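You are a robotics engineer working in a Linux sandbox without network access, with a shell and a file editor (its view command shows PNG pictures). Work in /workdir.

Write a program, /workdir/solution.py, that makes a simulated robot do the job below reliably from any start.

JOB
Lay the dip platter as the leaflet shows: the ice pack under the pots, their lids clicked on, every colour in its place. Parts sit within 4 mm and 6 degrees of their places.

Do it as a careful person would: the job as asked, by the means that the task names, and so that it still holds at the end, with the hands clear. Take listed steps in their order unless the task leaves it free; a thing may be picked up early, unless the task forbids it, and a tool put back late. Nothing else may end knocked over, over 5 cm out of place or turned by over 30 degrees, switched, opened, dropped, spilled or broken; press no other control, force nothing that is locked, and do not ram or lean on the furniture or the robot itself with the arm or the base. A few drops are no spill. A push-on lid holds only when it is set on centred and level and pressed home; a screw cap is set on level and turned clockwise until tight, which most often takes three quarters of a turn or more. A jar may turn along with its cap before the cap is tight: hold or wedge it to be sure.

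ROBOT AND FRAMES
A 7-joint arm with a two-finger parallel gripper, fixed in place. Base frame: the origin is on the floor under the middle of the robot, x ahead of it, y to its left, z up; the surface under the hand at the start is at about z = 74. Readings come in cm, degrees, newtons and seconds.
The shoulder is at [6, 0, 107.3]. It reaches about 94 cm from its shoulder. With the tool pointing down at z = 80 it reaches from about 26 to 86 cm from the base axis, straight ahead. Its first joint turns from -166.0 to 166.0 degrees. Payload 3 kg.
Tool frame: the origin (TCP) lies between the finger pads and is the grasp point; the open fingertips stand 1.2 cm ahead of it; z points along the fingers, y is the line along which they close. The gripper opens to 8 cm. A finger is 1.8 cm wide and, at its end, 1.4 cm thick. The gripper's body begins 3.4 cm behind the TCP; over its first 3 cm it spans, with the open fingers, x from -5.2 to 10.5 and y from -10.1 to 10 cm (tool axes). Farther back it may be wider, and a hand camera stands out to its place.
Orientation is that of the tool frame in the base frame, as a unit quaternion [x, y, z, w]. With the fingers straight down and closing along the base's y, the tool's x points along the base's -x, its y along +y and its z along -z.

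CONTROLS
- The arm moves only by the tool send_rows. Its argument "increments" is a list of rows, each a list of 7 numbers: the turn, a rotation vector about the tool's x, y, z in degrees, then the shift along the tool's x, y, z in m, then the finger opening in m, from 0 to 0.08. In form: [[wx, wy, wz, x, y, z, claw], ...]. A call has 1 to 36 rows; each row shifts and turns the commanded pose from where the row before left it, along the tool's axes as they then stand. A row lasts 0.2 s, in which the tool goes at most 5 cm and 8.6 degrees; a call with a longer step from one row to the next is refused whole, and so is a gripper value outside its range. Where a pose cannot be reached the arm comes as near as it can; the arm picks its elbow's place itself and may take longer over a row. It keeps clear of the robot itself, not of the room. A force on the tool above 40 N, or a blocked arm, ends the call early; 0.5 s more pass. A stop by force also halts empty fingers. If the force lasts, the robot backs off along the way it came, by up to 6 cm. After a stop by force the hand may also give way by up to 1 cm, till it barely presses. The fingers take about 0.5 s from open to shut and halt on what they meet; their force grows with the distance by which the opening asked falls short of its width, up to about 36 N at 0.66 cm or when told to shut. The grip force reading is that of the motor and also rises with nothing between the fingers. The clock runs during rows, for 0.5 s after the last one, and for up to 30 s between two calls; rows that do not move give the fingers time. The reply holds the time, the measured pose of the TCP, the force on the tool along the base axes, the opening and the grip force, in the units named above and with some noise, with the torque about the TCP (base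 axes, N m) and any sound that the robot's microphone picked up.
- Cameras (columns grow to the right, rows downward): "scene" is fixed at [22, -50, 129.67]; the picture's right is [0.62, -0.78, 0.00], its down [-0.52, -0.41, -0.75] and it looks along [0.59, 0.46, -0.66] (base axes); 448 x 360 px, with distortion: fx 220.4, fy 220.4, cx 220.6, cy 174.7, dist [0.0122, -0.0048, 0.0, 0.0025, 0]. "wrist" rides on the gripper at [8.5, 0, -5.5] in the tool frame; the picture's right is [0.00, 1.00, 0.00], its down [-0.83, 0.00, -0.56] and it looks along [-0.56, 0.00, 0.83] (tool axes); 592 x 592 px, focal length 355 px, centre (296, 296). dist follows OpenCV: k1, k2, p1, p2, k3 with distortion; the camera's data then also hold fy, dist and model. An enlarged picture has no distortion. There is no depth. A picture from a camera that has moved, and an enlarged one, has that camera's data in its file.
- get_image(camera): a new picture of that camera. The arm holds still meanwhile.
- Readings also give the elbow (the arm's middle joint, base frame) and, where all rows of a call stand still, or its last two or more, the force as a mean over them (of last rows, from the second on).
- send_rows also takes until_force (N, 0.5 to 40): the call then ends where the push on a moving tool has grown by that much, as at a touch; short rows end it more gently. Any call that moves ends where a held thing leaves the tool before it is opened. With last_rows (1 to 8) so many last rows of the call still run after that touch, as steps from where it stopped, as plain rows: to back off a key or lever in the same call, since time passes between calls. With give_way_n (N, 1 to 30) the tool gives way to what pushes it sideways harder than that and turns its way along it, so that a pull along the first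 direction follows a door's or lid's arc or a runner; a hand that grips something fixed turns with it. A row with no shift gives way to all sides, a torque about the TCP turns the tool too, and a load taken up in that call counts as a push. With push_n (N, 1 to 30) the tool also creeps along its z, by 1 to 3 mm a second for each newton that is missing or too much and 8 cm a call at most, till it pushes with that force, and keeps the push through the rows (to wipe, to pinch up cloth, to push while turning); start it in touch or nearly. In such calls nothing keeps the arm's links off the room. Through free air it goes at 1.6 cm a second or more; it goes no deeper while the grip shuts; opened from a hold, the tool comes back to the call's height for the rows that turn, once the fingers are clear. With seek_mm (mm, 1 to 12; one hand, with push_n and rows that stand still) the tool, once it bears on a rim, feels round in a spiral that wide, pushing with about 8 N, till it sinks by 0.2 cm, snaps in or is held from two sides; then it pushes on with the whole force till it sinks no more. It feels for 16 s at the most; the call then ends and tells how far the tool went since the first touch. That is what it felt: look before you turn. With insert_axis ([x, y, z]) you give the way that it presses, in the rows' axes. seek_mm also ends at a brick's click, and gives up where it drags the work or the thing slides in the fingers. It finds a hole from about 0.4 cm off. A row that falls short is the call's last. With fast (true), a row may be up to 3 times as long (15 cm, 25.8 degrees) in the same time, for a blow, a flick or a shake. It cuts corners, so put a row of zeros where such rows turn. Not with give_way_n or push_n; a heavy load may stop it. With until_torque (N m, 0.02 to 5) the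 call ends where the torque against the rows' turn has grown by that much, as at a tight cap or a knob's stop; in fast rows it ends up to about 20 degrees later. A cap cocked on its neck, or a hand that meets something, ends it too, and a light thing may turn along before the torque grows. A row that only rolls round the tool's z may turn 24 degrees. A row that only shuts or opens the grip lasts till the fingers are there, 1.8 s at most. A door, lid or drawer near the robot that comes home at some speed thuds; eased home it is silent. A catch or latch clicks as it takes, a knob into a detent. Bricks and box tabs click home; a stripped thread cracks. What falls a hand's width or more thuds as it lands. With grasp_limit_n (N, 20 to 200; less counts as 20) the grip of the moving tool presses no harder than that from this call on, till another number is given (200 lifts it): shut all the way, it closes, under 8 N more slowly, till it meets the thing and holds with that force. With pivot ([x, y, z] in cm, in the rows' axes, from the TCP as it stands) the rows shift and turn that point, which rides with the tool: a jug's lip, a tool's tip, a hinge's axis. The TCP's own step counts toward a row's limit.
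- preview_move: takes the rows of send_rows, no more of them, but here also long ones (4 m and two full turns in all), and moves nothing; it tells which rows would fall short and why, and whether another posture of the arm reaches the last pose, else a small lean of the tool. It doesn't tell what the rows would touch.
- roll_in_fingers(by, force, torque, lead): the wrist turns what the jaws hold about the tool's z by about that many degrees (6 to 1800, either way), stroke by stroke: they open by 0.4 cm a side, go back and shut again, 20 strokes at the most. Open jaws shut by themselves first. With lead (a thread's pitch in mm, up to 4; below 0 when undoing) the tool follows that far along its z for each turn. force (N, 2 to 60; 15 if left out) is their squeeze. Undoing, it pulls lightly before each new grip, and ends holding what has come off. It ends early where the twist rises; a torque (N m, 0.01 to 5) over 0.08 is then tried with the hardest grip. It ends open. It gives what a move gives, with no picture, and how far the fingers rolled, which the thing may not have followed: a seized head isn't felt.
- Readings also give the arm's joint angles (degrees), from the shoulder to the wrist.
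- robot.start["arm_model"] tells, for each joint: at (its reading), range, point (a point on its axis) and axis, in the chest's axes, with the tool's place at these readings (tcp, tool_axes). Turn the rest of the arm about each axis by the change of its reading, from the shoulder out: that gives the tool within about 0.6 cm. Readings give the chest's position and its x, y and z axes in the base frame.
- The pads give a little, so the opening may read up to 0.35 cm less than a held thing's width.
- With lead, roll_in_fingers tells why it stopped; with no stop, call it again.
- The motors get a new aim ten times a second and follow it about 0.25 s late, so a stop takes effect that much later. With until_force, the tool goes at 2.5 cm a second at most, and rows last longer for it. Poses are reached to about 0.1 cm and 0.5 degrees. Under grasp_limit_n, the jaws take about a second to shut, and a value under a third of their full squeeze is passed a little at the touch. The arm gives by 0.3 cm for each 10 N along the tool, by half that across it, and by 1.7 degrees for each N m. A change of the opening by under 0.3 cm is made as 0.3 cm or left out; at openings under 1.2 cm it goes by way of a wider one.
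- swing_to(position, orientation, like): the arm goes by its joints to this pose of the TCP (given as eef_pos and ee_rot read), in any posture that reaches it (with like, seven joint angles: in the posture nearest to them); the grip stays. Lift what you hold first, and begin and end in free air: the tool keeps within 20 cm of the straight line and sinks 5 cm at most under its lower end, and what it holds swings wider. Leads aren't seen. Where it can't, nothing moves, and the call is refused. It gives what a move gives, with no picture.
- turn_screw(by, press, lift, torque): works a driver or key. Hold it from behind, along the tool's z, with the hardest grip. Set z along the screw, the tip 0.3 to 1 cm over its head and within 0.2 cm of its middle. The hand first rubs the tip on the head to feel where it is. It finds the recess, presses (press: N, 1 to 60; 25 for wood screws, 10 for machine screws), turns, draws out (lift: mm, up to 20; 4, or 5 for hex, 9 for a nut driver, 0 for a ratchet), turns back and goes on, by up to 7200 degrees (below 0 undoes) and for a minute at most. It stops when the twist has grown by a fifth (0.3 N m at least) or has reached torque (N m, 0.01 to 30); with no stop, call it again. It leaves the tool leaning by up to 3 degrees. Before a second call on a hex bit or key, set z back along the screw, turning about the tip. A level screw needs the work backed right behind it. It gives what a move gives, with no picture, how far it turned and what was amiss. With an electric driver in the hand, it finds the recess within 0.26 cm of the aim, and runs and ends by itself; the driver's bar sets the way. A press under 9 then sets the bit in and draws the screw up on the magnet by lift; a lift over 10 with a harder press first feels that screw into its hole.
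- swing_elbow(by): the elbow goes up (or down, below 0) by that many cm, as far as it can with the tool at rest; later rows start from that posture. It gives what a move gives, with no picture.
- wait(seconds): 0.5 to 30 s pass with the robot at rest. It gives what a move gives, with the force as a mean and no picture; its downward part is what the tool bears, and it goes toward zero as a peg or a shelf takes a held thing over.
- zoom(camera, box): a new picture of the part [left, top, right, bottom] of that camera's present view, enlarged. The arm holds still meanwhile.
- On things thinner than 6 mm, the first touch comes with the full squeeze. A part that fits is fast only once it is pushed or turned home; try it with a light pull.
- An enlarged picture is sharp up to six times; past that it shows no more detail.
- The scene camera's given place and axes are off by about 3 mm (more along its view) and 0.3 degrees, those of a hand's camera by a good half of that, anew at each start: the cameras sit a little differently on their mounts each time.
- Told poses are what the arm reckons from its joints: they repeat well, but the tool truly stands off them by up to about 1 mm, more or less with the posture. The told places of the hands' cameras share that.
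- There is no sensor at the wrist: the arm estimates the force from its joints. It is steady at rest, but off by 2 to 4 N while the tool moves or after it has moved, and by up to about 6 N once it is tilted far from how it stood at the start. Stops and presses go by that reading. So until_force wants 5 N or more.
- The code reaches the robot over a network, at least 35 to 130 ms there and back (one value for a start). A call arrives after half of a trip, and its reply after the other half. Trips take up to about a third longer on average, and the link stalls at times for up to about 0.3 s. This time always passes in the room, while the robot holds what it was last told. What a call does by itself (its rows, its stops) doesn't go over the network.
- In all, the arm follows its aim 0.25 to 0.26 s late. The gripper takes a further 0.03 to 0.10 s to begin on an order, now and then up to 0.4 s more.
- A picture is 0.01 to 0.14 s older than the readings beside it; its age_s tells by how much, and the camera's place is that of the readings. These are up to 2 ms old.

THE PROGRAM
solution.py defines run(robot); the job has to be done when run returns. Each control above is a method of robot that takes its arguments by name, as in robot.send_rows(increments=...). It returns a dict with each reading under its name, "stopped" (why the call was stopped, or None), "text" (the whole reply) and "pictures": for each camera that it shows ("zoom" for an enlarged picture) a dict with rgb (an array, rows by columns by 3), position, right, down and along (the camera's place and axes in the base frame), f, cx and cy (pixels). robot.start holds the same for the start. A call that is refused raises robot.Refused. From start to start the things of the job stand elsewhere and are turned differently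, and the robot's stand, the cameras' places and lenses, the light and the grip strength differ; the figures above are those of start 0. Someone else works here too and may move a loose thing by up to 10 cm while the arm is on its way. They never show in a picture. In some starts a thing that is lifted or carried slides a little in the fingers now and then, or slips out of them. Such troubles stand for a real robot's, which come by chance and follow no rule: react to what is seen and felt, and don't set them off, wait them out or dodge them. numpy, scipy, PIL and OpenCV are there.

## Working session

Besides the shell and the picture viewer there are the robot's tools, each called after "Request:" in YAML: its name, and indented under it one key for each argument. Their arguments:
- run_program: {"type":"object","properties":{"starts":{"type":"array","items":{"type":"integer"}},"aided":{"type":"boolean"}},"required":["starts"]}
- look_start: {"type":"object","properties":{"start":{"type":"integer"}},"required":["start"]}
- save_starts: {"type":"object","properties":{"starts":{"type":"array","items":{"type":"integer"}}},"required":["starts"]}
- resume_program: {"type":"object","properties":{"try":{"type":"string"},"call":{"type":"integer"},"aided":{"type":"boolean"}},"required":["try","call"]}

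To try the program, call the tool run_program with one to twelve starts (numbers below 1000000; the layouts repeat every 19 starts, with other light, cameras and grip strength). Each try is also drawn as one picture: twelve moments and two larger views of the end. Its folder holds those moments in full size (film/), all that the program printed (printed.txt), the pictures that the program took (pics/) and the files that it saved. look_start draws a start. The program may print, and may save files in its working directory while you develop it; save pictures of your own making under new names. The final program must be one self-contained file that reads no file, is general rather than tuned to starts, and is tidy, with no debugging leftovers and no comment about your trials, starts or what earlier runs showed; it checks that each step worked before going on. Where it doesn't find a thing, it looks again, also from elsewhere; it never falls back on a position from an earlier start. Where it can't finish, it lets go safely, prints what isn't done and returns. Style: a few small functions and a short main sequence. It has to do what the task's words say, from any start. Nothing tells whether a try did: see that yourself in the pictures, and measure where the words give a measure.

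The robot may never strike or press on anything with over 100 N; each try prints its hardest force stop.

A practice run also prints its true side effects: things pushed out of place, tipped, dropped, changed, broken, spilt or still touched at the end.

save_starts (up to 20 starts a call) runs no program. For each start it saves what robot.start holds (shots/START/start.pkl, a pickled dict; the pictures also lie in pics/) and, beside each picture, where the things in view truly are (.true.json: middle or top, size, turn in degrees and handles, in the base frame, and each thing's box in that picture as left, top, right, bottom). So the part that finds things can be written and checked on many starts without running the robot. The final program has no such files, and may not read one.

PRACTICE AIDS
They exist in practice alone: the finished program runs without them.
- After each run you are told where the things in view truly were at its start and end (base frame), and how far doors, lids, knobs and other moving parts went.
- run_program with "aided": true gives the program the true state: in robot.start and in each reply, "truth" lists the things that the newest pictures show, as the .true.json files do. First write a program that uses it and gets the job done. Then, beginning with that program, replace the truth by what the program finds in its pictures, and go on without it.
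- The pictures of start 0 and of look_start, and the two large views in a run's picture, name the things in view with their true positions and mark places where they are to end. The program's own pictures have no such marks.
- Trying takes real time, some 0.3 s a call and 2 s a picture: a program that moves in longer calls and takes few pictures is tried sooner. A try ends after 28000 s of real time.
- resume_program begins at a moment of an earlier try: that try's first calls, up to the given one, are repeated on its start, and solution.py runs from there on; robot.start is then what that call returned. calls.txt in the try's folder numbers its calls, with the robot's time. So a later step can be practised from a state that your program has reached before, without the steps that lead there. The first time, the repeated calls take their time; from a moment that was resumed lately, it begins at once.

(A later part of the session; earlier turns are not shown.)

```bash
cd /workdir && cat src/30_vision.py src/40_world.py
```

```text
# ---------------------------------------------------------------- pictures

RANDOM = np.random.default_rng(0)
MODEL_ERROR = 0.06      # how true the models' edges are, in cm


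def camera_of(picture):
    return pose(picture["position"], np.column_stack([picture[key] for key in ("right", "down", "along")]))


class View:
    """A picture of the hand's camera, with the camera's pose and the hand that shows in it."""

    def __init__(self, picture, camera, tool, opening, gain=1):
        self.rgb, self.glare = cv2.GaussianBlur(picture["rgb"] * np.float32(gain), (0, 0), 0.8), 255 * np.float32(np.min(gain))
        self.focal, self.centre = picture["f"], np.array([picture["cx"], picture["cy"]]) - 0.5
        self.camera, self.hand = camera, Thing("hand", fingers_shape(round(opening, 1)), tool)
        self.fresh = np.ones(self.rgb.shape[:2], bool)      # where edges are not accounted for

    def project(self, points):
        local = carry(inv(self.camera), points)
        return self.centre + self.focal * local[..., :2] / np.maximum(local[..., 2:], 0.01)

    def read(self, image, pixels):
        """The image's values at these pixels; zero outside it."""
        u, v = np.moveaxis(np.clip(pixels + 0.5, 0, np.array(image.shape[1::-1]) - 1).astype(int), -1, 0)
        return image[v, u]

    def hidden(self, points, things, margin=0.12):
        hidden = np.zeros(len(points), bool)
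        for thing in things:
            back = inv(thing.pose)
            hidden |= thing.shape.hides(carry(back, self.camera[:3, 3]), carry(back, points), margin)
        return hidden

    def since(self, before, ground):
        """The same view with what an earlier one from that place shows too blanked out: its edges, its wood and its white."""
        square = self.camera[:3, 3] + self.camera[:3, 2] * (ground - self.camera[2, 3]) / self.camera[2, 2] + 8 * circle(4)
        warp = cv2.getPerspectiveTransform(np.float32(before.project(square)), np.float32(self.project(square)))
        old, seen = (cv2.warpPerspective(image, warp, self.free.shape[::-1]) for image in (before.detail, np.uint8(before.free)))
        high, low = cv2.dilate(old, np.ones((5, 5))), cv2.erode(old, np.ones((5, 5)))
        differs = (np.maximum(self.detail - high, low - self.detail) - 0.1 * (high - low)).max(2) > 0.02
        new = (cv2.blur(np.float32(differs), (7, 7)) > 0.12) | (seen == 0)
        view = copy(self)
        view.fresh = new | ((high - low).max(2) < 0.05)
        view.colours = self.colours & (new[..., None] | [name not in ("wood", "white") for name in COLOURS])
        return view

    def without(self, known, covered):
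        """The same view with the edges of the known things and what is behind them blanked out, and the covered things wholly."""
        fresh, depth = np.uint8(self.fresh), np.full((148, 148), 1000.0)
        for thing in known:
            points, ways, _, _ = edges_in_view(self, thing, [])
            cv2.polylines(fresh, self.project(points[:, None] + 0.5 * np.stack([ways, -ways], 1)).round().astype(np.int32), False, 0, 4)
            points = carry(thing.pose, thing.shape.surface[::2])
            cells = np.clip(self.project(points) * 148 / self.free.shape[::-1], 0, 147).astype(int)
            np.minimum.at(depth, (cells[:, 1], cells[:, 0]), norm(points - self.camera[:3, 3], axis=1))
        free = self.free.astype(np.uint8)
        for thing in covered:
            points = carry(thing.pose, thing.shape.surface[::7])
            points = points[carry(inv(self.camera), points)[:, 2] > 2]
            if len(points):
                cv2.fillConvexPoly(free, cv2.convexHull(self.project(points).astype(np.int32)), 0)
        view = copy(self)
        view.free, view.fresh, view.grain, view.colours = free > 0, fresh > 0, self.grain * fresh, self.colours
        view.depth = free * cv2.resize(cv2.morphologyEx(depth, cv2.MORPH_OPEN, np.ones((3, 3))), free.shape[::-1], interpolation=cv2.INTER_NEAREST)
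        return view

    @cached_property
    def free(self):
        """Where the picture shows something other than the fingers."""
        size = self.rgb.shape[1::-1]
        pixels = grid((0, 0, 1), (size[0], size[1], 1), (148, 148, 1))
        far = carry(self.camera, 30 * (pixels - (*self.centre, 0)) / (self.focal, self.focal, 1))
        free = np.pad(~self.hidden(far, [self.hand]).reshape(148, 148)[1:-1, 1:-1], 1)
        return cv2.resize(free.astype(np.uint8), size, interpolation=cv2.INTER_NEAREST) > 0

    @cached_property
    def depth(self):
        """How far one sees at each pixel, at the most."""
        return 1000.0 * self.free

    @cached_property
    def detail(self):
        """The picture without light and shade."""
        shaded = np.log(self.rgb + 10)
        return shaded - cv2.GaussianBlur(shaded, (0, 0), 4)

    @cached_property
    def grain(self):
        """The way of the edges around each pixel, as a complex number of twice its angle."""
        slope = (cv2.Sobel(self.rgb, -1, 0, 1) - 1j * cv2.Sobel(self.rgb, -1, 1, 0)) / 8
        square = (slope ** 2).sum(2)
        real, imaginary, power = (cv2.GaussianBlur(part, (0, 0), 2.0) for part in (square.real, square.imag, (abs(slope) ** 2).sum(2)))
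        return (real + 1j * imaginary) / (power + 15)

    @cached_property
    def colours(self):
        """For each pixel and each of COLOURS, whether the pixel has it."""
        hue, saturation, value = np.split(cv2.cvtColor(np.minimum(self.rgb, self.glare), cv2.COLOR_RGB2HSV), 3, axis=2)
        saturation += 0.25 * (saturation > 0.15) * (np.median(self.rgb, 2, keepdims=True) > self.glare)      # glare washes colours out
        middle, wide, least, most, dark = np.array(list(COLOURS.values()), np.float32).T
        return (abs((hue - middle + 180) % 360 - 180) <= wide) & (least <= saturation) & (saturation <= most) & (value >= dark)


def colour_share(skin, poses, views):
    """For each pose, the share of the skin that shows in its own colour."""
    points, normals, colour = np.hsplit(skin, [3, 6])
    good, seen = 0, 0.2 * len(points)
    for view in views:
        eyes = np.einsum("ni,nij->nj", view.camera[:3, 3] - poses[:, :3, 3], poses[:, :3, :3])
        pixels = view.project(points @ poses[:, :3, :3].transpose(0, 2, 1) + poses[:, None, :3, 3])
        shows = (view.read(view.depth, pixels) > norm(eyes[:, None] - points, axis=2) - 1.5) & (eyes @ normals.T >= dot(points, normals))
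        matches = view.read(view.colours, pixels)[:, np.arange(len(points)), colour[:, 0].astype(int)]
        good, seen = good + (shows & matches).sum(1), seen + shows.sum(1)
    return good / seen


def edge_share(shape, poses, views):
    """For each pose, how well the pictures' edges run along the shape's."""
    chosen = np.linspace(0, len(shape.edges) - 1, 110).astype(int)
    good, seen = 0, 15
    for view in views:
        eyes = np.einsum("ni,nij->nj", view.camera[:3, 3] - poses[:, :3, 3], poses[:, :3, :3])
        points, ways, shows, _ = shape.outline(eyes, chosen)
        pixels, ahead = (view.project(p @ poses[:, :3, :3].transpose(0, 2, 1) + poses[:, None, :3, 3]) for p in (points, points + 0.05 * ways))
        shows &= view.read(view.depth, pixels) > norm(eyes[:, None] - points, axis=2) - 1.5
        way = unit(ahead - pixels) @ (1, -1j)
        good, seen = good + (shows * (view.read(view.grain, pixels) * way ** 2).real).sum(1), seen + shows.sum(1)
    return good / seen


def scatter(poses, spread, count):
    """So many poses strewn around the given ones."""
    poses = np.array(poses)[np.arange(count) % len(poses)]
    steps = RANDOM.normal(size=(count, 6)) * spread
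    poses[:, :3, 3] += steps[:, :3]
    poses[:, :3, :3] = turn(steps[:, 3:]) @ poses[:, :3, :3]
    return poses


def likely_poses(shape, guesses, views, spread, relief=None):
    """Climbs from the best of many guessed poses to the few that suit the pictures best; they rest on the relief."""
    def resting(poses):
        if relief:
            poses[:, 2, 3] += relief.rise(poses, feelers)[:, 0]
        return poses

    def contrast(poses):
        return colour_share(shape.skin, poses, views) * (1 - 0.6 * colour_share(shape.halo, poses, views))

    def merit(poses):
        return contrast(poses) * (0.3 + edge_share(shape, poses, views))

    middle, feelers = pose(shape.surface.mean(0)), RANDOM.choice(shape.surface, 70)
    shares = np.concatenate([contrast(resting(part)) for part in np.array_split(guesses, len(guesses) // 5000 + 1)])
    poses = guesses[np.argsort(-shares)[:min(12000, 1500 + (shares > 0.6 * shares.max()).sum())]]
    merits = np.concatenate([merit(part) for part in np.array_split(poses, 4)])
    for keep, scale in (200, 1.0), (120, 0.8), (80, 0.6), (60, 0.4), (50, 0.3), (40, 0.2):
        best = np.argsort(-merits)[:keep]
        tried = np.concatenate([poses[best], resting(scatter(poses[best] @ middle, scale * spread, 9 * keep) @ inv(middle))])
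        merits = merit(tried).reshape(10, keep)
        poses, merits = tried[merits.argmax(0) * keep + np.arange(keep)], merits.max(0)
    distinct = []
    for at in poses[np.argsort(-merits)]:
        if all(gap(at @ middle, other @ middle)[0] > 0.8 for other in distinct):
            distinct.append(at)
    return distinct[:5]


def edges_in_view(view, thing, others):
    """The thing's edge points that the view shows, their ways along and out, and their share of all that face it."""
    eye, axes = carry(inv(thing.pose), view.camera[:3, 3]), thing.pose[:3, :3]
    points, ways, facing, outward = thing.shape.outline(eye)
    facing &= ~thing.shape.hides(eye, points, -0.05)
    points = carry(thing.pose, points)
    shows = facing & (abs(view.project(points) / view.rgb.shape[1::-1] - 0.5) < 0.49).all(1)
    shows[shows] = ~view.hidden(points[shows], others) & view.read(view.fresh, view.project(points[shows]))
    return points[shows], ways[shows] @ axes.T, outward[shows] @ axes.T, shows.sum() / max(facing.sum(), 1)


def edge_marks(view, thing, others, frame, reach):
    """For the thing's edge points in view: how a step in frame moves them across the edge (pixels),
    and the offsets and strengths of the nearby edges in the picture."""
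    points, ways, outward, _ = edges_in_view(view, thing, others)
    if not len(points):
        return np.zeros((0, 14))
    pixels = view.project(points)
    along = unit(view.project(points + 0.01 * ways) - pixels)
    across = along[:, ::-1] * (1, -1)
    side = np.sign(dot(view.project(points + 0.01 * outward) - pixels, across))[:, None]
    by_shift = np.column_stack([dot(view.project(points + 0.01 * axis) - pixels, across) / 0.01 for axis in frame[:3, :3].T])
    by_turn = np.radians(np.cross(carry(inv(frame), points), by_shift))
    span = min(reach * norm(by_shift, axis=1).mean(), 40) + 3
    offsets = np.arange(-span, span, 0.34)
    strip = (pixels[:, None] + offsets[:, None] * across[:, None]).astype(np.float32)
    profile = sum(cv2.remap(view.rgb, strip + np.float32(k * along[:, None]), None, cv2.INTER_CUBIC, borderMode=cv2.BORDER_REPLICATE) for k in (-2, 0, 2)) / 3
    slope = norm(profile[:, 4:] - profile[:, :-4], axis=2)
    peaks = (slope[:, 1:-1] * (slope[:, 1:-1] >= slope[:, 2:]) * (slope[:, 1:-1] > slope[:, :-2])) ** 2
    peaks *= view.read(view.fresh, strip[:, 3:-3]) / (peaks + 60)
    if thing.shape.plain:
        own = view.colours[..., int(thing.shape.skin[0, 6])]
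        inside, outside = (view.read(own, strip[:, 3:-3] + k * (side * across)[:, None]) for k in (-2.5, 2.5))
        bounding = peaks * (inside & ~outside)
        peaks = np.where(bounding.max(1, keepdims=True) > 0.3, np.maximum(bounding, 0.15 * peaks), peaks)
    strongest = np.argsort(-peaks, axis=1)[:, :4]
    blur = np.maximum(MODEL_ERROR * norm(by_shift, axis=1, keepdims=True), 1)
    return np.hstack([np.hstack([by_shift, by_turn, offsets[3:-3][strongest]]) / blur, np.take_along_axis(peaks, strongest, 1)])


def best_step(marks, spread, so_far, starts, widest):
    """The step that lays most edge points on edges of the picture, and the share that then lie on one;
    in that share, few edges that run one way count as much as many that run another."""
    moves, offsets, strengths = np.hsplit(marks, [6, 10])
    steps = RANDOM.normal(size=(starts, 6)) * spread * np.linspace(0, 1, starts)[:, None]
    for width in np.geomspace(widest, 1.0, 9):
        miss = offsets - (steps @ moves.T)[..., None]
        near = strengths * np.exp(-0.5 * (miss / width) ** 2)
        total = near.sum(2) + 0.1
        stiffness = (moves.T * (1 - 0.1 / total)[:, None]) @ moves + np.diag((2 * width / spread) ** 2)
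        pull = ((near * miss).sum(2) / total) @ moves - (steps + so_far) * (2 * width / spread) ** 2
        steps += np.linalg.solve(stiffness, pull[..., None])[..., 0]
    best = np.argmax(np.log(total).sum(1) - 2 * (((steps + so_far) / spread) ** 2).sum(1))
    ways = unit(moves[:, :3])
    weights = dot(ways @ inv(ways.T @ ways + (4 + len(ways) / 12) * np.eye(3)), ways)
    return steps[best], near[best].max(1) @ weights / max(weights.sum(), 1.6)


def fit(thing, views, others, spread, frame=None):
    """The thing's pose near the present one that suits the pictures' edges best, and how well.
    spread is how far it may be off, in the axes of frame."""
    frame = pose(thing.pose[:3, 3]) if frame is None else frame
    spread, total = np.array(spread, float), np.zeros(6)
    moved = Thing(thing.name, thing.shape, thing.pose)
    reach = 2.5 * spread[:3].max() + 4 * np.radians(spread[3:].max())
    for scale, starts, widest in (1, 120, 4.0), (0.25, 1, 2.0), (0.1, 1, 1.2):
        marks = np.vstack([edge_marks(view, moved, others + [view.hand] * (thing.name != "fingers"), frame, scale * reach) for view in views])
        if len(marks) < 8:
            return thing.pose, 0.0
        step, share = best_step(marks, spread, total, starts, widest)
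        total += step
        moved.pose = frame @ nudged(pose(), total) @ inv(frame) @ thing.pose
    return moved.pose, share


# ---------------------------------------------------------------- what is known of the table

class Relief:
    """How high the things stand, as maps in which they are grown sideways by each of MARGINS."""
    MARGINS, CELL = (0, 0.1, 0.3, 0.6, 1.4), 0.1
    CORNER, SIZE = np.array([-50, -65]), np.array([900, 1300])

    def __init__(self, station, things):
        self.back, self.ground = inv(station), station[2, 3]
        points = carry(self.back, np.vstack([carry(thing.pose, thing.shape.surface) for thing in things]))
        heights = np.zeros(self.SIZE, np.float32)
        np.maximum.at(heights, self.cells(points), points[:, 2].astype(np.float32))
        heights = cv2.morphologyEx(heights, cv2.MORPH_CLOSE, np.ones((3, 3)))
        brushes = [cv2.getStructuringElement(cv2.MORPH_ELLIPSE, (round(2 * margin / self.CELL) + 1,) * 2) for margin in self.MARGINS]
        self.maps = np.dstack([cv2.dilate(heights, brush) for brush in brushes])

    def cells(self, points):
        return tuple(np.moveaxis(np.clip((points[..., :2] - self.CORNER) / self.CELL + 0.5, 0, self.SIZE - 1).astype(int), -1, 0))

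    def rise(self, poses, points):
        """How far each pose must rise for its points to clear everything, for each margin."""
        poses = (self.back @ poses).astype(np.float32)
        points = np.float32(points) @ poses[:, :3, :3].transpose(0, 2, 1) + poses[:, None, :3, 3]
        return (self.maps[self.cells(points)] - points[..., 2:]).max(1)


def strewn(station, low, high, count, rest=flat()):
    """Guessed poses all over a region of the table."""
    poses = np.tile(rest, (count, 1, 1))
    poses[:, :3, :3] = turn(np.outer(RANDOM.uniform(0, 360, count), EZ)) @ poses[:, :3, :3]
    poses[:, :2, 3] += RANDOM.uniform(low, high, (count, 2))
    return station @ poses


def judged(thing, at, views, others, spread):
    """The fitted pose near at, and how surely the thing is there."""
    at, share = fit(Thing(thing.name, thing.shape, at), views, others, spread)
    return at, share * min(1, 0.5 + colour_share(thing.shape.skin, at[None], views)[0])


def best_pose(thing, guesses, views, others, relief=None):
    """The pose near any of the guesses that suits the pictures best, and how surely."""
    wobble = thing.kind.wobble
    found = []
    for at in likely_poses(thing.shape, guesses, views, np.array([1, 1, 0.4, wobble, wobble, 6]), relief):
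        found.append(judged(thing, at, views, others, (0.6, 0.6, 0.3, 0.3 + wobble, 0.3 + wobble, 3)))
    return max(found, key=lambda pair: pair[1])


class Table:
    """The things on the table, where they were last seen."""
    SURE = 0.36

    def __init__(self):
        self.boards, self.platter = Thing("boards", boards_shape()), Thing("platter", platter_shape())
        self.leaflet, self.parts = Thing("leaflet", leaflet_shape()), make_parts()
        self.loose = sum(self.parts.values(), [])
        self.things = [self.boards, self.platter, self.leaflet, *self.loose]
        self.first_views, self.first_finds = [], []     # how it all looked at the start

    def others(self, *without):
        return [thing for thing in self.things if thing.pose is not None and thing not in without]

    def relief(self, *without):
        return Relief(self.boards.pose, self.others(*without))

    def floor_under(self, points):
        """The height of the table, the board or the platter's floor there."""
        table, raised = self.boards.pose[2, 3], False
        for thing in [thing for thing in (self.boards, self.platter) if thing.pose is not None]:
            inside = carry(inv(thing.pose), np.atleast_2d(points) * (1, 1, 0) + (table + 0.4) * EZ)
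            raised |= thing.shape.hides(inside, inside, 0)
        return table + 0.8 * raised

    def guesses(self, thing):
        """Lots of guessed poses, in a batch for each way that the thing can lie."""
        station = self.boards.pose
        if thing is self.platter:
            yield scatter([station], (5, 5, 0, 0, 0, 12), 5000)
        elif thing is self.leaflet:
            yield scatter([station @ pose((15, 0, 0.1), turn(-60 * EY))], (4, 7, 0, 0, 0, 10), 5000)
        else:
            for rest, tumble in [(rest, 0) for rest in thing.kind.rests] + [(thing.kind.rests[-1], 1)]:
                poses = scatter(strewn(station, (-39, -46), (22, 46), 90000, rest), tumble * np.array([0, 0, 0, 30, 30, 0]), 90000)
                if thing.pose is not None:
                    poses[::2, :2, 3] = thing.pose[:2, 3] + RANDOM.normal(0, 7, (45000, 2))
                yield poses

    def search(self, thing, views):
        """Looks for the thing in its stands and in its place, then all over these views."""
        def rank(find):
            return find[1] - 0.12 * sum(gap(find[0], doubt)[0] < 2 for doubt in thing.doubts)

        def news(view):
            for old in self.first_views:
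                if thing in self.loose and (gap(old.camera, view.camera) < 2).all():
                    return view.since(old.without([], [find for find in self.first_finds if find.name == thing.name]), self.boards.pose[2, 3] + 1)
            return view

        others = self.others(thing, *thing.riders)
        blanked = [news(view).without(others, [other for other in others if other is self.leaflet or other.name == thing.name]) for view in views]
        homes = [self.boards.pose @ seat for seat in thing.kind.seats] + ([thing.goal, thing.pose] if thing.base else [])
        found = [(at, sure + 0.05) for at, sure in (judged(thing, home, blanked, others, (0.3, 0.3, 0.1, 1, 1, 2)) for home in homes)]
        for guesses in self.guesses(thing):
            if max(map(rank, found), default=0) < (0.8 if self.first_views else 0.62):
                found.append(best_pose(thing, guesses, blanked, others, thing in self.loose and self.relief(thing, *thing.riders)))
        return any(self.settle(thing, at, views) for at, sure in sorted(found, key=rank, reverse=True) if sure > self.SURE + 0.1)

    def confirm(self, thing, views, spread=0.35):
        """Whether the thing is about where it was; refines its pose."""
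        tilt = 1 + thing.kind.wobble / 2
        at, sure = judged(thing, thing.pose, views, self.others(thing), (spread, spread, spread, tilt, tilt, 8 * spread))
        return sure > self.SURE and self.settle(thing, at, views)

    def at_rest(self, thing, at):
        """The nearest pose in which the thing lies level on the ground, and the least height at which it may be as it is."""
        rest = max((rest @ twin for rest, twin in product(thing.kind.rests, thing.kind.twins)), key=lambda rest: at[2, :3] @ rest[2, :3])
        middle, points = pose(carry(at, thing.shape.surface.mean(0))), carry(at, thing.shape.surface[::5])
        floors = self.floor_under(points) if thing.kind.grips else np.full(len(points), self.boards.pose[2, 3])
        level = nudged(middle, np.r_[0, 0, 0, np.degrees(np.cross(at[:3, :3] @ rest[2, :3], EZ))]) @ inv(middle) @ at
        level[2, 3] = np.median(floors) + rest[2, 3]
        return level, at[2, 3] + (floors - points[:, 2]).max()

    def settle(self, thing, at, views):
        """Takes the thing to stand in its stand or lie level on what is under it, unless the pictures speak against that.
        False if it would hang in the air."""
        middle = pose(thing.shape.surface.mean(0))
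        sight = (views[-1].camera - at @ middle)[:3, 3]
        level, lowest = self.at_rest(thing, at)
        options = [(shifted(at, sight / sight[2] * max(0, lowest - at[2, 3])), thing.kind.wobble / 3 + 0.1, 1.5, 0)]
        for height in [level[2, 3]] + ([thing.goal[2, 3]] if thing.base else []):
            start = shifted(level, (height - level[2, 3]) * EZ)
            sink = ((start - at) @ middle)[2, 3]
            if gap(start, at)[1] < 14 and abs(sink) < 1.3:
                options.append((shifted(start, sight * (1, 1, 0) / sight[2] * sink), 0.01, 1.5, 0.12))
        for seat in thing.kind.seats:
            if gap(self.boards.pose @ seat @ middle, at @ middle)[0] < 2:
                options.append((self.boards.pose @ seat, 0.01, 0.3, 0.2))
        others = self.others(thing)
        fitted = [(*judged(thing, start, views, others, (0.2, 0.2, 0.01 + lean / 20, lean, lean, yaw)), bonus) for start, lean, yaw, bonus in options]
        at = max(fitted, key=lambda option: option[1] + option[2])[0]
        if self.relief(thing).rise(at[None], thing.shape.surface[::5])[0, 2] < -0.8:
            return False
        thing.move_to(min((at @ twin for twin in thing.kind.twins), key=lambda at: gap(at, thing.goal)[1]) if thing.base else at)
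        return True

    def refresh(self, views, but=None):
        """Brings the poses of the things that these views should show up to date; gives those that are gone."""
        gone = []
        for thing in self.others(self.boards, but):
            if max(edges_in_view(view, thing, [view.hand, *self.others(thing)])[-1] for view in views) > 0.4:
                if not (self.confirm(thing, views) or self.search(thing, views)):
                    gone.append(thing)
        return gone
```

```bash
cd /workdir && cat src/50_arm.py src/60_survey.py
```

```text
# ---------------------------------------------------------------- the arm

SHOULDER = np.array([6, 0, 107.3])


class Setback(Exception):
    """A step did not work."""


def tool_at(x, y, z, heading, lean_x=0.0, lean_y=0.0):
    return pose((x, y, z), turn((lean_x, lean_y, 0)) @ turn(heading * EZ) @ DOWN)


def wrist_turn(tools):
    """How far the hand is turned from facing away from the robot, and that bearing."""
    bearing = np.degrees(np.arctan2(tools[..., 1, 3], tools[..., 0, 3]))
    heading = np.degrees(np.arctan2(-tools[..., 1, 0] - tools[..., 0, 1], tools[..., 1, 1] - tools[..., 0, 0]))
    return (heading - bearing + 135) % 360 - 135, bearing


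def stance(tool):
    """The arguments of tool_at for this pose; between two of them the wrist stays within its range."""
    heading = sum(wrist_turn(tool))
    return np.r_[tool[:3, 3], heading, between(tool_at(0, 0, 0, heading), tool)[3:5]]


def strain(tools):
    """How awkward each pose is for the arm; infinite where it is out of reach."""
    fingers = tools[:, :3, 2]
    flange = tools[:, :3, 3] - 20.7 * fingers - SHOULDER
    reach = np.hypot(dot(flange, fingers), norm(np.cross(flange, fingers), axis=1) - 8.8)
    lean, (twist, _) = np.degrees(np.arccos(np.clip(-fingers[:, 2], -1, 1))), wrist_turn(tools)
    cost = (lean / 14) ** 2 + (twist / 150) ** 2 + 2 * np.maximum(reach - 68.5, 0)
    return np.where((30 < reach) & (reach < 70.3) & (lean < 58) & (-100 < twist) & (twist < 192), cost, np.inf)


def within_reach(tool):
    """The pose, drawn in towards the robot if it is too far off."""
    while np.isinf(strain(tool[None])[0]) and norm(tool[:2, 3]) > 60:
        tool = shifted(tool, -0.5 * unit(tool[:3, 3] * (1, 1, 0)))
    return tool


def hand_points(opening):
    return np.vstack([fingers_shape(round(opening, 1)).surface, palm_shape().surface])


class Arm:
    def __init__(self, robot):
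        self.robot, self.opening, self.load, self.heard = robot, 8.0, None, ""
        self.note(robot.start)
        self.aim = self.pose
        self.mount = inv(self.pose) @ camera_of(robot.start["pictures"]["wrist"])
        self.camera_fix, self.gain = pose(), 1.0

    def note(self, reply):
        self.pose = pose(reply["eef_pos"], Rotation.from_quat(reply["ee_rot"]).as_matrix())
        self.width, self.force = reply["width"], np.array(reply["wrist_force"])
        self.heard += str(reply.get("heard") or "")

    def follow(self, path, **options):
        """Runs through the poses, one to a row. False if a force stopped it."""
        steps = [(between(a, b).reshape(2, 3) @ a[:3, :3]) for a, b in zip([self.aim, *path], path)]
        rows = [[*swing, *shift / 100, self.opening / 100] for shift, swing in steps]
        for first in range(0, len(rows), 36):
            reply = self.robot.send_rows(increments=np.array(rows[first:first + 36]).tolist(), **options)
            self.note(reply)
            self.aim = self.pose if reply["stopped"] else path[first:first + 36][-1]
            if self.load and (self.width < 0.5 * self.load.width or "left the tool" in str(reply["stopped"])):
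                self.load.part.pose, self.load = self.pose @ self.load.pose, None
                raise Setback("it slipped out of the fingers")
            if reply["stopped"]:
                return False
        return True

    def move(self, goal, step=4.0):
        """Goes straight to goal, easing in and out."""
        a, b = stance(self.aim), stance(goal)
        count = int(1.5 * max(norm(b[:3] - a[:3]) / step, norm(b[3:] - a[3:]) / 7.5)) + 2
        shares = np.linspace(0, 1, count + 1)[1:]
        if not self.follow([tool_at(*(a + (b - a) * share)) for share in shares ** 2 * (3 - 2 * shares)]):
            raise Setback("the hand met something")
        if (gap(self.pose, goal) > (0.8, 4)).any():
            self.aim = self.pose
            raise Setback("the arm fell short")

    def move_exactly(self, goal):
        self.move(goal, 1.5)
        for _ in range(2):
            if (gap(self.pose, goal) > (0.04, 0.3)).any():
                self.follow([nudged(self.aim, between(self.pose, goal))] * 2)

    def lower(self, depth, step=0.25):
        """Goes down by depth or until it touches; tells how much of the way is left."""
        count, floor = int(depth / step) + 1, self.pose[2, 3] - depth
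        self.follow([shifted(self.aim, -depth * (k + 1) / count * EZ) for k in range(count)], until_force=6)
        return self.pose[2, 3] - floor

    def feel_in(self):
        """Feels round for the way down where the held part bears on a rim; tells how far it sank."""
        height = self.pose[2, 3]
        self.follow([self.aim] * 2, push_n=9, seek_mm=4, insert_axis=(-self.aim[2, :3]).tolist())
        self.aim = self.pose
        return height - self.pose[2, 3]

    def lift(self, height):
        self.move(within_reach(shifted(self.aim, height * EZ)), 1.5)

    def grip(self, opening, **options):
        self.opening = opening
        self.follow([self.aim], **options)

    def travel(self, goal, relief):
        """Goes up, across and down to goal, just high enough to clear everything."""
        a, b = stance(self.aim), stance(goal)
        points = hand_points(max(self.width, self.opening))
        if self.load:
            points = np.vstack([points, carry(self.load.pose, self.load.part.shape.surface[::3])])
        way = np.array([tool_at(*at) for at in np.linspace(a, b, 40)])
        height = max((way[:, 2, 3] + relief.rise(way, points)[:, -1]).max() + 1.5, relief.ground + 6.5 - (way[:, 2, :3] @ points.T).min())
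        for at in a, b:
            self.move(within_reach(tool_at(*at[:2], max(height, at[2]), *at[3:])))
        if height > b[2]:
            self.move(goal, 2.0)

    def picture(self):
        self.note(self.robot.wait(seconds=0.5))
        self.aim = self.pose
        return self.robot.get_image(camera="wrist")["pictures"]["wrist"]

    def view_of(self, picture):
        camera = camera_of(picture)
        return View(picture, camera @ self.camera_fix, camera @ inv(self.mount), self.width, self.gain)

    def look(self):
        return self.view_of(self.picture())

    def pose_to_see(self, point, distance, axes):
        """The pose with these axes from which the camera looks at the point."""
        return pose(point - axes @ carry(self.mount, distance * EZ), axes)


# ---------------------------------------------------------------- looking the table over

VANTAGES = [(-1, 30, 32, -12, 0), (0, 0, 30, -12, 0), (11, 0, 30, -20, 80), (2, -30, 34, -12, 0), (-18, -30, 36, -25, 0)]     # x, y, distance, lean, heading


def calibrate(arm, pictures):
    """Corrects the camera's given place by where the fingers show."""
    fixes = []
    for view in map(arm.view_of, pictures):
        seen, _ = fit(Thing("fingers", finger_edges(arm.width), view.hand.pose), [view], [], [0.2] * 3 + [0.1] * 3, view.camera)
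        fixes.append(between(pose(), inv(view.camera) @ view.hand.pose @ inv(seen) @ view.camera))
    arm.camera_fix = arm.camera_fix @ nudged(pose(), np.median(fixes, 0))


def find_boards(arm, table):
    """Finds the grey boards from high up, and takes the white balance from them."""
    boards, pictures = table.boards, []
    arm.lift(114 - arm.pose[2, 3])
    for bearings in (-40, 5, 50), (75, 28, -18, -65):
        for bearing in bearings:
            arm.move(flat(6, yaw=bearing) @ tool_at(44, 0, 116, 0, 0, 8))
            pictures.append(arm.picture())
        calibrate(arm, pictures)
        views = [arm.view_of(picture) for picture in pictures]
        guesses = strewn(flat(z=74), (15, -70), (90, 80), 200000)
        boards.pose, sure = best_pose(boards, guesses[dot(guesses[:, :2, 0], unit(guesses[:, :2, 3])) > 0.6], views, [])
        if sure > 0.45:
            boards.pose = flat(*boards.pose[:3, 3], yaw_of(boards.pose))
            grey = carry(boards.pose, boards.shape.skin[boards.shape.skin[:, 6] == 0, :3])
            samples = [view.read(view.rgb, view.project(grey))[view.read(view.free, view.project(grey))] for view in views]
            arm.gain = BOARD_GREY / np.median(np.vstack(samples), 0)
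            return [arm.view_of(picture) for picture in pictures]
    raise Setback("the boards were not found")


def look_from(arm, table, point, distance, lean, heading=0):
    """A view of a point that is given in the boards' frame."""
    station = table.boards.pose
    tool = arm.pose_to_see(carry(station, point), distance, (station @ tool_at(0, 0, 0, heading) @ pose(axes=turn(-lean * EY)))[:3, :3])
    with suppress(Setback):
        arm.travel(within_reach(tool), table.relief())
    return arm.look()


def survey(arm, table, things, views=()):
    """Finds these things, looking again from other sides for those that do not show."""
    views = list(views)
    for aside in 0, 35, -35:
        arm.grip(8.0)
        views += [look_from(arm, table, (x, y, 2), distance, lean, heading + aside) for x, y, distance, lean, heading in VANTAGES]
        table.boards.pose, _ = fit(table.boards, views[-5:], table.others(table.boards), (0.5, 0.5, 0.3, 0.01, 0.01, 0.6))
        things = [thing for thing in things if not table.search(thing, views[-6:])]
        if not things:
            return views
    raise Setback(f"the {things[0].name} was not found")


def best_order(view, leaflet, things, spots, size):
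    """The things in the order in which their colours show at these spots of the leaflet's drawing."""
    def colour_at(points):
        return view.read(view.rgb, view.project(carry(leaflet.pose, DRAWING + DRAWING_SCALE * points))).mean(0)

    paper = colour_at(np.vstack([grid((-8, y, 0), (8, y, 0), (9, 1, 1)) for y in (-17, 17)]))
    patches = np.float32([[colour_at(spot + grid(-size, size, (7, 7, 1))) / paper for spot in spots]])
    hue, saturation, _ = cv2.cvtColor(patches, cv2.COLOR_RGB2HSV)[0].T
    known = np.array([list(COLOURS.values())[int(thing.shape.skin[-1, 6])] for thing in things])
    miss = abs(saturation * np.exp(1j * np.radians(hue)) - (known[:, 2:4].mean(1) * np.exp(1j * np.radians(known[:, 0])))[:, None]) ** 2
    order = min(permutations(range(len(things))), key=lambda order: miss[order, range(len(spots))].sum())
    return [things[k] for k in order]


def read_leaflet(arm, table):
    """Gives every part its place, the coloured ones as the leaflet's view from above has them."""
    leaflet, platter, parts = table.leaflet, table.platter, table.parts
    for heading in 0, 20, -20:
        view = look_from(arm, table, carry(inv(table.boards.pose) @ leaflet.pose, DRAWING), 28, 15, heading)
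        if table.confirm(leaflet, [view]) or table.search(leaflet, [view]):
            break
    else:
        raise Setback("the leaflet could not be read")
    holes, lanes = grid((0, -8.8, 0), (0, 8.8, 0), (1, 3, 1)), grid((-4.6, -10.56, 0.8), (-4.6, 10.56, 0.8), (1, 5, 1))
    parts["pots"] = best_order(view, leaflet, parts["pots"], holes + 5 * EX, np.array([1, 1, 0]))
    parts["bundles"] = best_order(view, leaflet, parts["bundles"], lanes * (1, 1, 0), np.array([2.5, 1, 0]))
    holder, = parts["holder"]
    places = {
        "ice": [(platter, flat(5, 0, 0.8))], "holder": [(platter, flat(5, 0, 4))],
        "pots": [(holder, pose(hole - 1.4 * EZ)) for hole in holes], "lids": [(pot, flat(z=4.45)) for pot in parts["pots"]],
        "spoons": [(holder, flat(0, y, -1.4)) for y in (4.4, -4.4)], "dividers": [(platter, flat(-4.6, y, 0.8, 90)) for y in SLOTS],
        "bundles": [(platter, pose(lane)) for lane in lanes],
    }
    for sort in parts:
        for part, (base, place) in zip(parts[sort], places[sort]):
            part.base, part.place = base, place
            base.fitting.append(part)
```

```bash
cd /workdir && cat src/70_plan.py src/80_job.py
```

```text
# ---------------------------------------------------------------- choosing a grasp

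PLAYS = {1.0: 0.0, 0.5: 3.0, 0.25: 12.0}             # how much wider than the part the fingers open, and its drawback
TIGHTNESS = np.array([np.inf, 12, 6, 2.5, 0.8, 0])   # the drawback of clearing none, one or more of the margins
DETOUR = 14                                          # that of putting a part down for a new grasp


@dataclass
class Load:
    """A part and how it is held, or is to be held."""
    part: Thing
    pose: np.ndarray          # in the tool's frame
    width: float
    opening: float
    twin: np.ndarray          # how it is turned at its goal
    spot: np.ndarray = None   # where it is put down, if not in its place
    aside: bool = False       # whether it is only moved out of the way
    cost: float = 0.0
    view: View = None         # how it looked in the fingers at that pose

    @property
    def grasp(self):
        return self.part.pose @ inv(self.pose)

    @property
    def target(self):
        return (self.part.goal if self.spot is None else self.spot) @ self.twin @ inv(self.pose)

    def lowest(self, relief):
        """The target, raised as far as the fingers need to open there."""
        return shifted(self.target, max(0, relief.rise(self.target[None], hand_points(self.width + 0.6))[0, 1] + 0.05) * EZ)


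@lru_cache(None)
def grasps_of(part):
    """The tool's poses, in the part's frame, that hold it without hitting it; their widths and drawbacks."""
    found = []
    for (core, line, width, drawback), angle, side in product(part.kind.grips, np.arange(0, 360, 7.5), (-1, 1)):
        fingers = turn(angle * line) @ (EY if line[2] else -EZ)
        grasp = pose(core - 0.6 * fingers, np.column_stack([np.cross(side * line, fingers), side * line, fingers]))
        points = carry(grasp, hand_points(width + 0.6)[::2])
        if not part.shape.hides(points, points, 0.12).any():
            found.append((grasp, width, drawback - part.kind.grips[0][3]))
    return [np.array(column) for column in zip(*found)]


def costs_at(tools, relief, openings, slack=0.0):
    """For each pose of the tool, how awkward and how tight it is there; it may stay higher by slack."""
    poses, openings = tools.reshape(-1, 4, 4), np.broadcast_to(openings, tools.shape[:-2]).ravel()
    costs = strain(poses)
    for opening in np.unique(openings):
        chosen = np.flatnonzero(np.isfinite(costs) & (openings == opening))
        for some in np.array_split(chosen, len(chosen) // 200 + 1):
            rise = relief.rise(poses[some], hand_points(opening)) + 0.08
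            costs[some] += TIGHTNESS[(rise < slack).sum(1)] + 8 * np.clip(rise[:, 1] - slack + 1, 0, slack)
    return costs.reshape(tools.shape[:-2])


def spots_for(table, part):
    """Where the part may be put down for a while: the spot, its turns there, how far it may drop, the drawback."""
    station, others, detour = table.boards.pose, table.others(part), DETOUR * (1 + 2 * part.detours)
    seats = [station @ seat for seat in part.kind.seats]
    spots = [(seat, np.array(part.kind.twins), 0, detour) for seat in seats if all(gap(seat, other.pose)[0] > 2 for other in table.others())]
    bare = np.array([station @ pose(place) for place in grid((-31, -36, 0), (-20, 36, 0), (5, 25, 1))])
    room = np.vstack([radius * circle(24) for radius in np.linspace(0, 5 + np.ptp(part.shape.surface, axis=0).max() / 2, 7)])
    crowded, distance = Relief(station, others).rise(bare, room)[:, -1], norm(bare[:, :2, 3], axis=1)
    spot = bare[np.argmin(norm(bare[:, :2, 3] - part.pose[:2, 3], axis=1) + 100 * crowded + 10 * np.maximum(50 - distance, 0))]
    for k, stand in enumerate(part.kind.stands):
        spots.append((spot, np.array(ALL_TURNS) @ stand, is_thin(part, stand), detour + 25 * bool(seats) + 4 * k ** 3))
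    return spots


def is_thin(part, at):
    """Whether it lies so flat that the fingertips meet the ground before they are well round it."""
    return np.ptp(carry(at, part.shape.surface)[:, 2]) < 1.2


def plan_for(table, part, tool, aside=False, ignore=None, inertia=0.3):
    """The best grasp that takes the part to its place, or to a free spot if that is much easier; or None.
    inertia is the drawback of turning the tool."""
    grasps, widths, drawbacks = grasps_of(part)
    twins, relief = np.array(part.kind.twins), table.relief(part, ignore)
    tools = part.pose @ twins[:, None] @ grasps
    for shallow in max(0.0, is_thin(part, part.pose)), 1.0:
        picks = np.array([costs_at(tools, relief, widths + play, shallow) + cost for play, cost in PLAYS.items()])
        if np.isfinite(picks).any():
            break
    picks += sum(8 * np.exp(-norm(tools - miss, axis=(2, 3)) ** 2) for miss in part.misses)
    picks = (picks + inertia * norm(tools[..., :3, :3] - tool[:3, :3], axis=(2, 3)) + drawbacks).reshape(-1, len(grasps))
    usable = np.flatnonzero(np.isfinite(picks.min(0)))
    best, lowest = None, np.inf
    for spot, turns, slack, cost in [(None, twins, part.kind.drop, 0)] * (not aside) + spots_for(table, part):
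        if picks.min() + cost < lowest:
            puts = costs_at((part.goal if spot is None else spot) @ turns[:, None] @ grasps[usable], relief, widths[usable] + 0.6, slack)
            totals = picks.min(0)[usable] + puts.min(0) + cost
            k, grasp = totals.argmin(), usable[totals.argmin()]
            play, twin = divmod(picks[:, grasp].argmin(), len(twins))
            if totals[k] < lowest:
                lowest, opening = totals[k], widths[grasp] + list(PLAYS)[play]
                at = shifted(tools[twin, grasp], np.clip(relief.rise(tools[twin, [grasp]], hand_points(opening))[0, 0], 0, shallow) * EZ)
                best = Load(part, inv(at) @ part.pose, widths[grasp], opening, turns[puts[:, k].argmin()] @ inv(twins[twin]), spot, aside, lowest)
    return best


def next_load(table, waiting, tool):
    """The plan for an easy one of these parts; if none can be grasped, for a loose one that is in the way."""
    loads = []
    for load in filter(None, (plan_for(table, part, tool) for part in waiting)):
        loads.append(load)
        if load.cost < 10:
            break
    if loads:
        return min(loads, key=lambda load: load.cost)
    for part, other in product(waiting, table.loose):
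        if other is not part and not other.laid and gap(part.pose, other.pose)[0] < 16 and plan_for(table, part, tool, ignore=other):
            if load := plan_for(table, other, tool, aside=True):
                return load
    raise Setback("no grasp is free")


# ---------------------------------------------------------------- taking a part

HOVER = 7.0                                       # how far over its work the hand stops to look
SEATING = np.array([0.1, 0.04, 0.1, 1, 1, 1])     # how far off the plan a part may sit in the fingers


def hover_over(arm, table, load):
    """Goes over the part until it shows where it is expected; gives the plan for it as it lies."""
    for inertia in 1, 4, 16, 64:
        over = shifted(load.grasp, HOVER * EZ)
        arm.opening = max(load.opening, 4.0)
        arm.travel(within_reach(over), table.relief())
        if not table.confirm(load.part, [arm.look()], 0.5):
            raise Setback("it is not where it was")
        if not (load := plan_for(table, load.part, arm.pose, load.aside, inertia=inertia)):
            raise Setback("no grasp is free")
        if (gap(over, shifted(load.grasp, HOVER * EZ)) < (2.0, 20)).all():
            return load
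    raise Setback("it does not keep still")


def pick_up(arm, table, load):
    part, arm.opening = load.part, load.opening
    part.misses.append(load.grasp)
    arm.move_exactly(shifted(load.grasp, 3.0 * EZ))
    if arm.lower(3.0, 0.4) > 0.4:
        raise Setback("the fingers met something")
    arm.grip(0.0, grasp_limit_n=part.kind.squeeze)
    if not 0.75 * load.width - 0.1 < arm.width < load.width + 0.35:
        arm.grip(load.opening)
        part.doubts.append(part.pose)
        raise Setback("the fingers did not close on it")
    load.pose = shifted(load.pose, (inv(arm.pose) @ load.grasp)[:3, 3] * (1, 0, 1))
    load.view = arm.look()
    arm.load, arm.heard, part.laid, part.pressed = load, "", False, False
    arm.lift(2.5)


def in_hand(load, view, near, spread):
    """The held part's pose in the tool's frame as the view shows it, and how surely."""
    tool = view.hand.pose
    at, share = fit(Thing(load.part.name, load.part.shape, tool @ near), [view], [], spread, tool)
    return inv(tool) @ at, share


def follow_slide(load, view):
    """Notes it if the part has slid down in the fingers: each of the two pictures has to speak for its own pose."""
    def share(view, at):
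        return in_hand(load, view, at, SEATING / 10)[1]

    old, down = in_hand(load, load.view, load.pose, SEATING)[0], unit(-view.hand.pose[2, :3] * (1, 0, 1))
    ways = [down] if down[2] > 0.97 else [down, EZ]
    new = max((shifted(old, far * way) for way in ways for far in np.arange(0.15, 1.5, 0.05)), key=lambda at: share(view, at))
    if min(share(load.view, old) - share(load.view, new), share(view, new) - share(view, old)) > 0.08:
        load.pose, load.view = new @ inv(old) @ load.pose, view
    seen, sure = in_hand(load, view, load.pose, SEATING)
    if sure > 0.78 and not load.part.kind.drop:
        load.pose = seen
    load.part.pose = view.hand.pose @ load.pose


# ---------------------------------------------------------------- putting it down

def find_base(table, part, view):
    """Sees where exactly the thing is that the part belongs in or on; False if it should show and does not."""
    base, others = part.base, table.others(part.base)
    if edges_in_view(view, base, [view.hand, *others])[-1] < 0.15:
        return True
    spread = (0.2, 0.2, 0.01, 0.01, 0.01, 0.5) if part.kind.clicks else (0.45, 0.45, 0.08, 0.01, 0.01, 1.2)
    at, share = fit(base, [view], others, spread)
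    if share > table.SURE:
        base.move_to(at)
    return share > table.SURE


def hook_on(arm, lid, tool):
    """Brings a lid down tilted, draws its low side against the pot and levels it, so that it cannot catch on the rim."""
    way = unit(np.cross(EZ, tool[:3, 1]))
    low = pose(lid.goal[:3, 3] + 2.4 * way)

    def tilted(angle, by=0):
        return shifted(nudged(low, np.r_[0, 0, 0, angle * np.cross(EZ, way)]) @ inv(low) @ tool, by)

    arm.move_exactly(tilted(10, 0.3 * way + 1.3 * EZ))
    arm.lower(1.1, 0.2)
    arm.follow([shifted(arm.aim, -slide * way) for slide in (0.2, 0.4, 0.55)], until_force=6)
    arm.follow([tilted(angle, (arm.aim - tilted(10))[:3, 3]) for angle in (8, 6, 4, 2, 0)], until_force=6)
    arm.follow([shifted(tool, (arm.aim - tool)[2, 3] * EZ)], until_force=6)


def go_in(arm, load, relief, aside):
    """Lowers the held part, gently from where it comes near anything; tells how far short it stopped."""
    part, tool = load.part, load.lowest(relief)
    if part.kind.clicks and load.spot is None:
        hook_on(arm, part, shifted(tool, aside))
        return arm.lower(max(arm.pose[2, 3] - tool[2, 3], 0) + 0.1, 0.2)
    early = max(relief.rise((tool @ load.pose)[None], part.shape.surface[::3])[0, 3], 0.8) + 0.7
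    arm.move_exactly(shifted(tool, aside + early * EZ))
    left = arm.lower(early + 0.1 * np.allclose(tool, load.target))
    if left > part.kind.short and part.kind.feels and load.spot is None:
        left -= arm.feel_in()
    return left


def likely_miss(load, relief, left):
    """A guess at the way in which the held part is off, from how far short it was stopped."""
    at = load.lowest(relief) @ load.pose
    ways = circle(8, yaw_of(at))
    rises = relief.rise(np.array([shifted(at, 0.4 * way) for way in ways]), load.part.shape.surface)[:, 0]
    return ways[np.argmin(abs(rises - left) + RANDOM.uniform(0, 0.4, len(ways)))]


def put_down(arm, table, load):
    """Brings the part into its place or onto its spot, and lets go once it is in."""
    relief, aside = table.relief(load.part), np.zeros(3)
    for _ in range(4):
        tool = load.lowest(relief)
        height = max(relief.rise((tool @ load.pose)[None], load.part.shape.surface[::3])[0, 2], 1) + 4.5
        arm.travel(within_reach(shifted(tool, height * EZ)), relief)
        view = arm.look()
        follow_slide(load, view)
        if load.spot is None and not find_base(table, load.part, view):
            raise Setback("its place has moved")
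        relief = table.relief(load.part)
        if (left := go_in(arm, load, relief, aside)) < load.part.kind.short:
            return let_go(arm, table, load)
        aside = -0.2 * likely_miss(load, relief, left)
        arm.lift(3)
    raise Setback("it does not go in")


def let_go(arm, table, load):
    arm.load, part = None, load.part
    arm.grip(min(load.width + 0.6, 8.0))
    if load.spot is None:
        part.move_to(part.goal)
    else:
        part.move_to(table.at_rest(part, load.target @ load.pose)[0])
        part.detours += 1
    arm.lift(HOVER)


def misplacement(part):
    """How far the part is from its place, in cm and in degrees."""
    middle = pose(part.shape.surface.mean(0))
    far, angle = gap(part.pose @ middle, part.goal @ middle)
    return far, np.degrees(norm(part.pose[:3, 2] - part.goal[:3, 2])) if len(part.kind.twins) in (1, len(ALL_TURNS)) else angle


def in_place(part):
    """A loose part has to lie close to its place; the others are held there once they are in."""
    far, angle = misplacement(part)
    if part.kind.room:
        return far < part.kind.room + 0.025 * part.nudges and angle < 5
    return far < 0.48 * (1 + part.laid) and angle < 5 * (1 + part.laid)


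def top_of(part, at):
    """The point on top of the part's middle, if it lay at this pose."""
    points = carry(at, part.shape.surface)
    return np.append(points.mean(0)[:2], points[:, 2].max())


def look_at(arm, table, part, distance, heading):
    return look_from(arm, table, carry(inv(table.boards.pose), top_of(part, part.pose)) * (1, 1, 0) + 2 * EZ, distance, -10, heading)


def check(arm, table, part):
    """Sees how the part lies that is under the hand; a divider shows only its edge from there."""
    views = [arm.look()]
    if part in table.parts["dividers"]:
        views.append(look_at(arm, table, part, 21, 50))
    if not (table.confirm(part, views, 0.25) or table.confirm(part, views, 0.6)):
        raise Setback("it is not where it was put")
    if misplacement(part)[0] < 3:
        find_base(table, part, views[0])


# ---------------------------------------------------------------- pressing it home

def hover_tips(arm, table, part):
    """Brings the nearly shut fingertips over the part; gives the tool's axes."""
    tools = np.array([tool_at(*top_of(part, part.pose) + 1.2 * EZ, yaw_of(part.pose) + heading) for heading in range(0, 360, 15)])
    tool = tools[np.argmin(costs_at(tools, table.relief(part), 1.0) + 0.3 * norm(tools - arm.pose, axis=(1, 2)))]
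    arm.opening = 1.0
    arm.travel(shifted(tool, HOVER * EZ), table.relief())
    return tool[:3, :3]


def touch(arm, point, axes, early=0.8):
    """Sets the fingertips on the point, going gently from so far over it; tells how far over it they touch."""
    arm.move_exactly(pose(point + (1.3 + early) * EZ, axes))
    return arm.lower(early + 0.8, 0.2) - 0.8


def rub(arm, stops):
    """Draws the fingertips through these offsets while they press down lightly, as far as that goes easily."""
    pressing = shifted(arm.aim, -0.13 * EZ)
    arm.follow([pressing] * 2)
    for stop in stops:
        arm.follow([shifted(pressing, shift) for shift in np.linspace((arm.aim - pressing)[:3, 3], stop, 5)[1:]], until_force=8)


def press_on(arm, table, lid):
    """Presses the lid with the fingertips until it clicks."""
    axes, idle, lid.pressed = hover_tips(arm, table, lid), arm.force[2], True
    touch(arm, top_of(lid, lid.pose), axes)
    for _ in range(10):
        if "snap" in arm.heard or arm.force[2] - idle > 29:
            break
        arm.follow([shifted(arm.aim, -0.25 * EZ)])
    arm.lift(HOVER)
    if "snap" not in arm.heard:
        raise Setback("it did not click on")


def lies_flat(arm, table, pack):
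    """Feels whether the ice pack lies on the floor of its bed; if not, rubs it to and fro so that it falls off its ledge."""
    flat_down = touch(arm, top_of(pack, pack.goal), hover_tips(arm, table, pack), 2.5) < 0.33
    if not flat_down:
        rub(arm, 0.6 * np.array([EX, -EX, EY, -EY]) @ pack.goal[:3, :3].T)
    arm.lift(HOVER)
    return flat_down


def inspect(arm, table, part):
    """Takes a close look at a part that is about in its place; tells whether it is."""
    hover_tips(arm, table, part)
    check(arm, table, part)
    return in_place(part)


def draw_home(arm, table, part):
    """Draws a part that lies loose in its compartment to the middle, with the fingertips on top of it."""
    if not inspect(arm, table, part):
        part.nudges += 1
        length = np.ptp(part.shape.surface, axis=0)
        arms = np.outer((0, -0.35, 0.35), length * (length == length.max()))
        strokes = (carry(part.goal, arms + part.shape.surface.mean(0)) - carry(part.pose, arms + part.shape.surface.mean(0))) * (1, 1, 0)
        k = np.argmax(norm(strokes, axis=1) - (0, 0.12, 0.12))
        stroke = strokes[k] + part.kind.rolls * part.pose[:3, 1] * (strokes[k] @ part.pose[:3, 1])
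        touch(arm, top_of(part, part.pose) + part.pose[:3, :3] @ arms[k] - stroke / 4, arm.aim[:3, :3])
        rub(arm, [stroke + 0.06 * unit(stroke)])
        arm.lift(HOVER)
        part.pose = nudged(part.pose, between(part.pose, part.goal) / 2)
        check(arm, table, part)


# ---------------------------------------------------------------- the job

def put_aside(arm, table, load):
    """Puts what the hand holds on the handiest free spot."""
    options, relief = [], table.relief(load.part)
    for spot, turns, slack, cost in spots_for(table, load.part):
        costs = cost + costs_at(spot @ turns @ inv(load.pose), relief, load.width + 0.6, slack)
        options.append((costs.min(), spot, turns[costs.argmin()]))
    _, load.spot, load.twin = min(options, key=lambda option: option[0])
    put_down(arm, table, load)


def find_again(arm, table, part):
    """Looks for the part all over the table, and then from near, from two sides; gives the views."""
    near = []
    for _ in range(3):
        views = survey(arm, table, [part], near)
        near = [look_at(arm, table, part, 22, heading) for heading in (-30, 40)]
        if table.confirm(part, near, 0.5):
            return views
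        part.doubts.append(part.pose)
    raise Setback("it is lost")


def find_gone(arm, table, things):
    if things:
        with suppress(Setback):
            survey(arm, table, things)


def recover(arm, table, part):
    """Frees the hand and sees where the part, its place and their neighbours are now."""
    if arm.load:
        put_aside(arm, table, arm.load)
    arm.grip(min(arm.width + 0.4, 8.0))
    arm.lift(HOVER)
    arm.opening = 8.0
    find_gone(arm, table, table.refresh(find_again(arm, table, part), part))


def carry_over(arm, table, load):
    load = hover_over(arm, table, load)
    pick_up(arm, table, load)
    put_down(arm, table, load)
    check(arm, table, load.part)


def bring_home(arm, table, part):
    """Does what is left to do for a part that lies in its place, or nearly."""
    if part.kind.clicks:
        press_on(arm, table, part)
    elif part in table.parts["ice"] and not lies_flat(arm, table, part):
        return check(arm, table, part)
    elif not in_place(part):
        draw_home(arm, table, part)
    part.laid = in_place(part)


def is_done(table, part):
    """The ice pack is out of sight and out of reach once the holder is on."""
    return part.laid and (in_place(part) or part in table.parts["ice"] and table.parts["holder"][0].laid)


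def lay_all(arm, table, parts):
    """Lays the parts of one step, and sets right what goes wrong on the way."""
    troubled = None
    for _ in range(4 * len(parts) + 10):
        try:
            if part := troubled:
                recover(arm, table, part)
            waiting = [part for part in parts if not is_done(table, part)]
            if not waiting:
                return
            part = min(waiting, key=lambda part: misplacement(part)[0])
            if misplacement(part)[0] < 1.6 if part.kind.drop else in_place(part) and not part.pressed:
                bring_home(arm, table, part)
            else:
                load = next_load(table, waiting, arm.pose)
                part = load.part
                carry_over(arm, table, load)
            troubled = None
        except Setback as setback:
            print(f"{part.name}: {setback}")
            troubled = part
    raise Setback(f"the {part.name} could not be laid")


def look_over(arm, table):
    """Looks at the platter from two sides, and closely at what seems out of place; tells whether all is in place."""
    arm.grip(8.0)
    middle = carry(inv(table.boards.pose), table.platter.pose[:3, 3] + 3 * EZ)
    find_gone(arm, table, table.refresh([look_from(arm, table, middle + (0, y, 0), 24, -20) for y in (6, -6)]))
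    with suppress(Setback):
        return all(is_done(table, part) or misplacement(part)[0] < 2 and inspect(arm, table, part) for part in table.loose)
    return False


def give_up(arm, table, reason):
    """Sets down what the hand holds, takes the hand clear and tells what is left to do."""
    with suppress(Setback, arm.robot.Refused):
        if arm.load:
            put_aside(arm, table, arm.load)
    with suppress(Setback, arm.robot.Refused):
        if arm.load:
            arm.lower(arm.pose[2, 3] - table.boards.pose[2, 3])
        arm.load = None
        arm.grip(min(arm.width + 1, 8.0))
        arm.lift(HOVER)
    left = [part.name for part in table.loose if not is_done(table, part)]
    print(f"Not finished: {reason}. Not laid: {', '.join(left)}.")


def run(robot):
    arm, table = Arm(robot), Table()
    try:
        views = find_boards(arm, table)
        table.first_views = survey(arm, table, table.things[1:], views[1:2])
        table.first_finds = [copy(part) for part in table.loose]
        read_leaflet(arm, table)
        for _ in range(3):
            for parts in table.parts.values():
                lay_all(arm, table, parts)
            if look_over(arm, table):
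                return print("The platter is laid.")
        raise Setback("parts keep leaving their places")
    except (Setback, robot.Refused) as reason:
        give_up(arm, table, reason)
```

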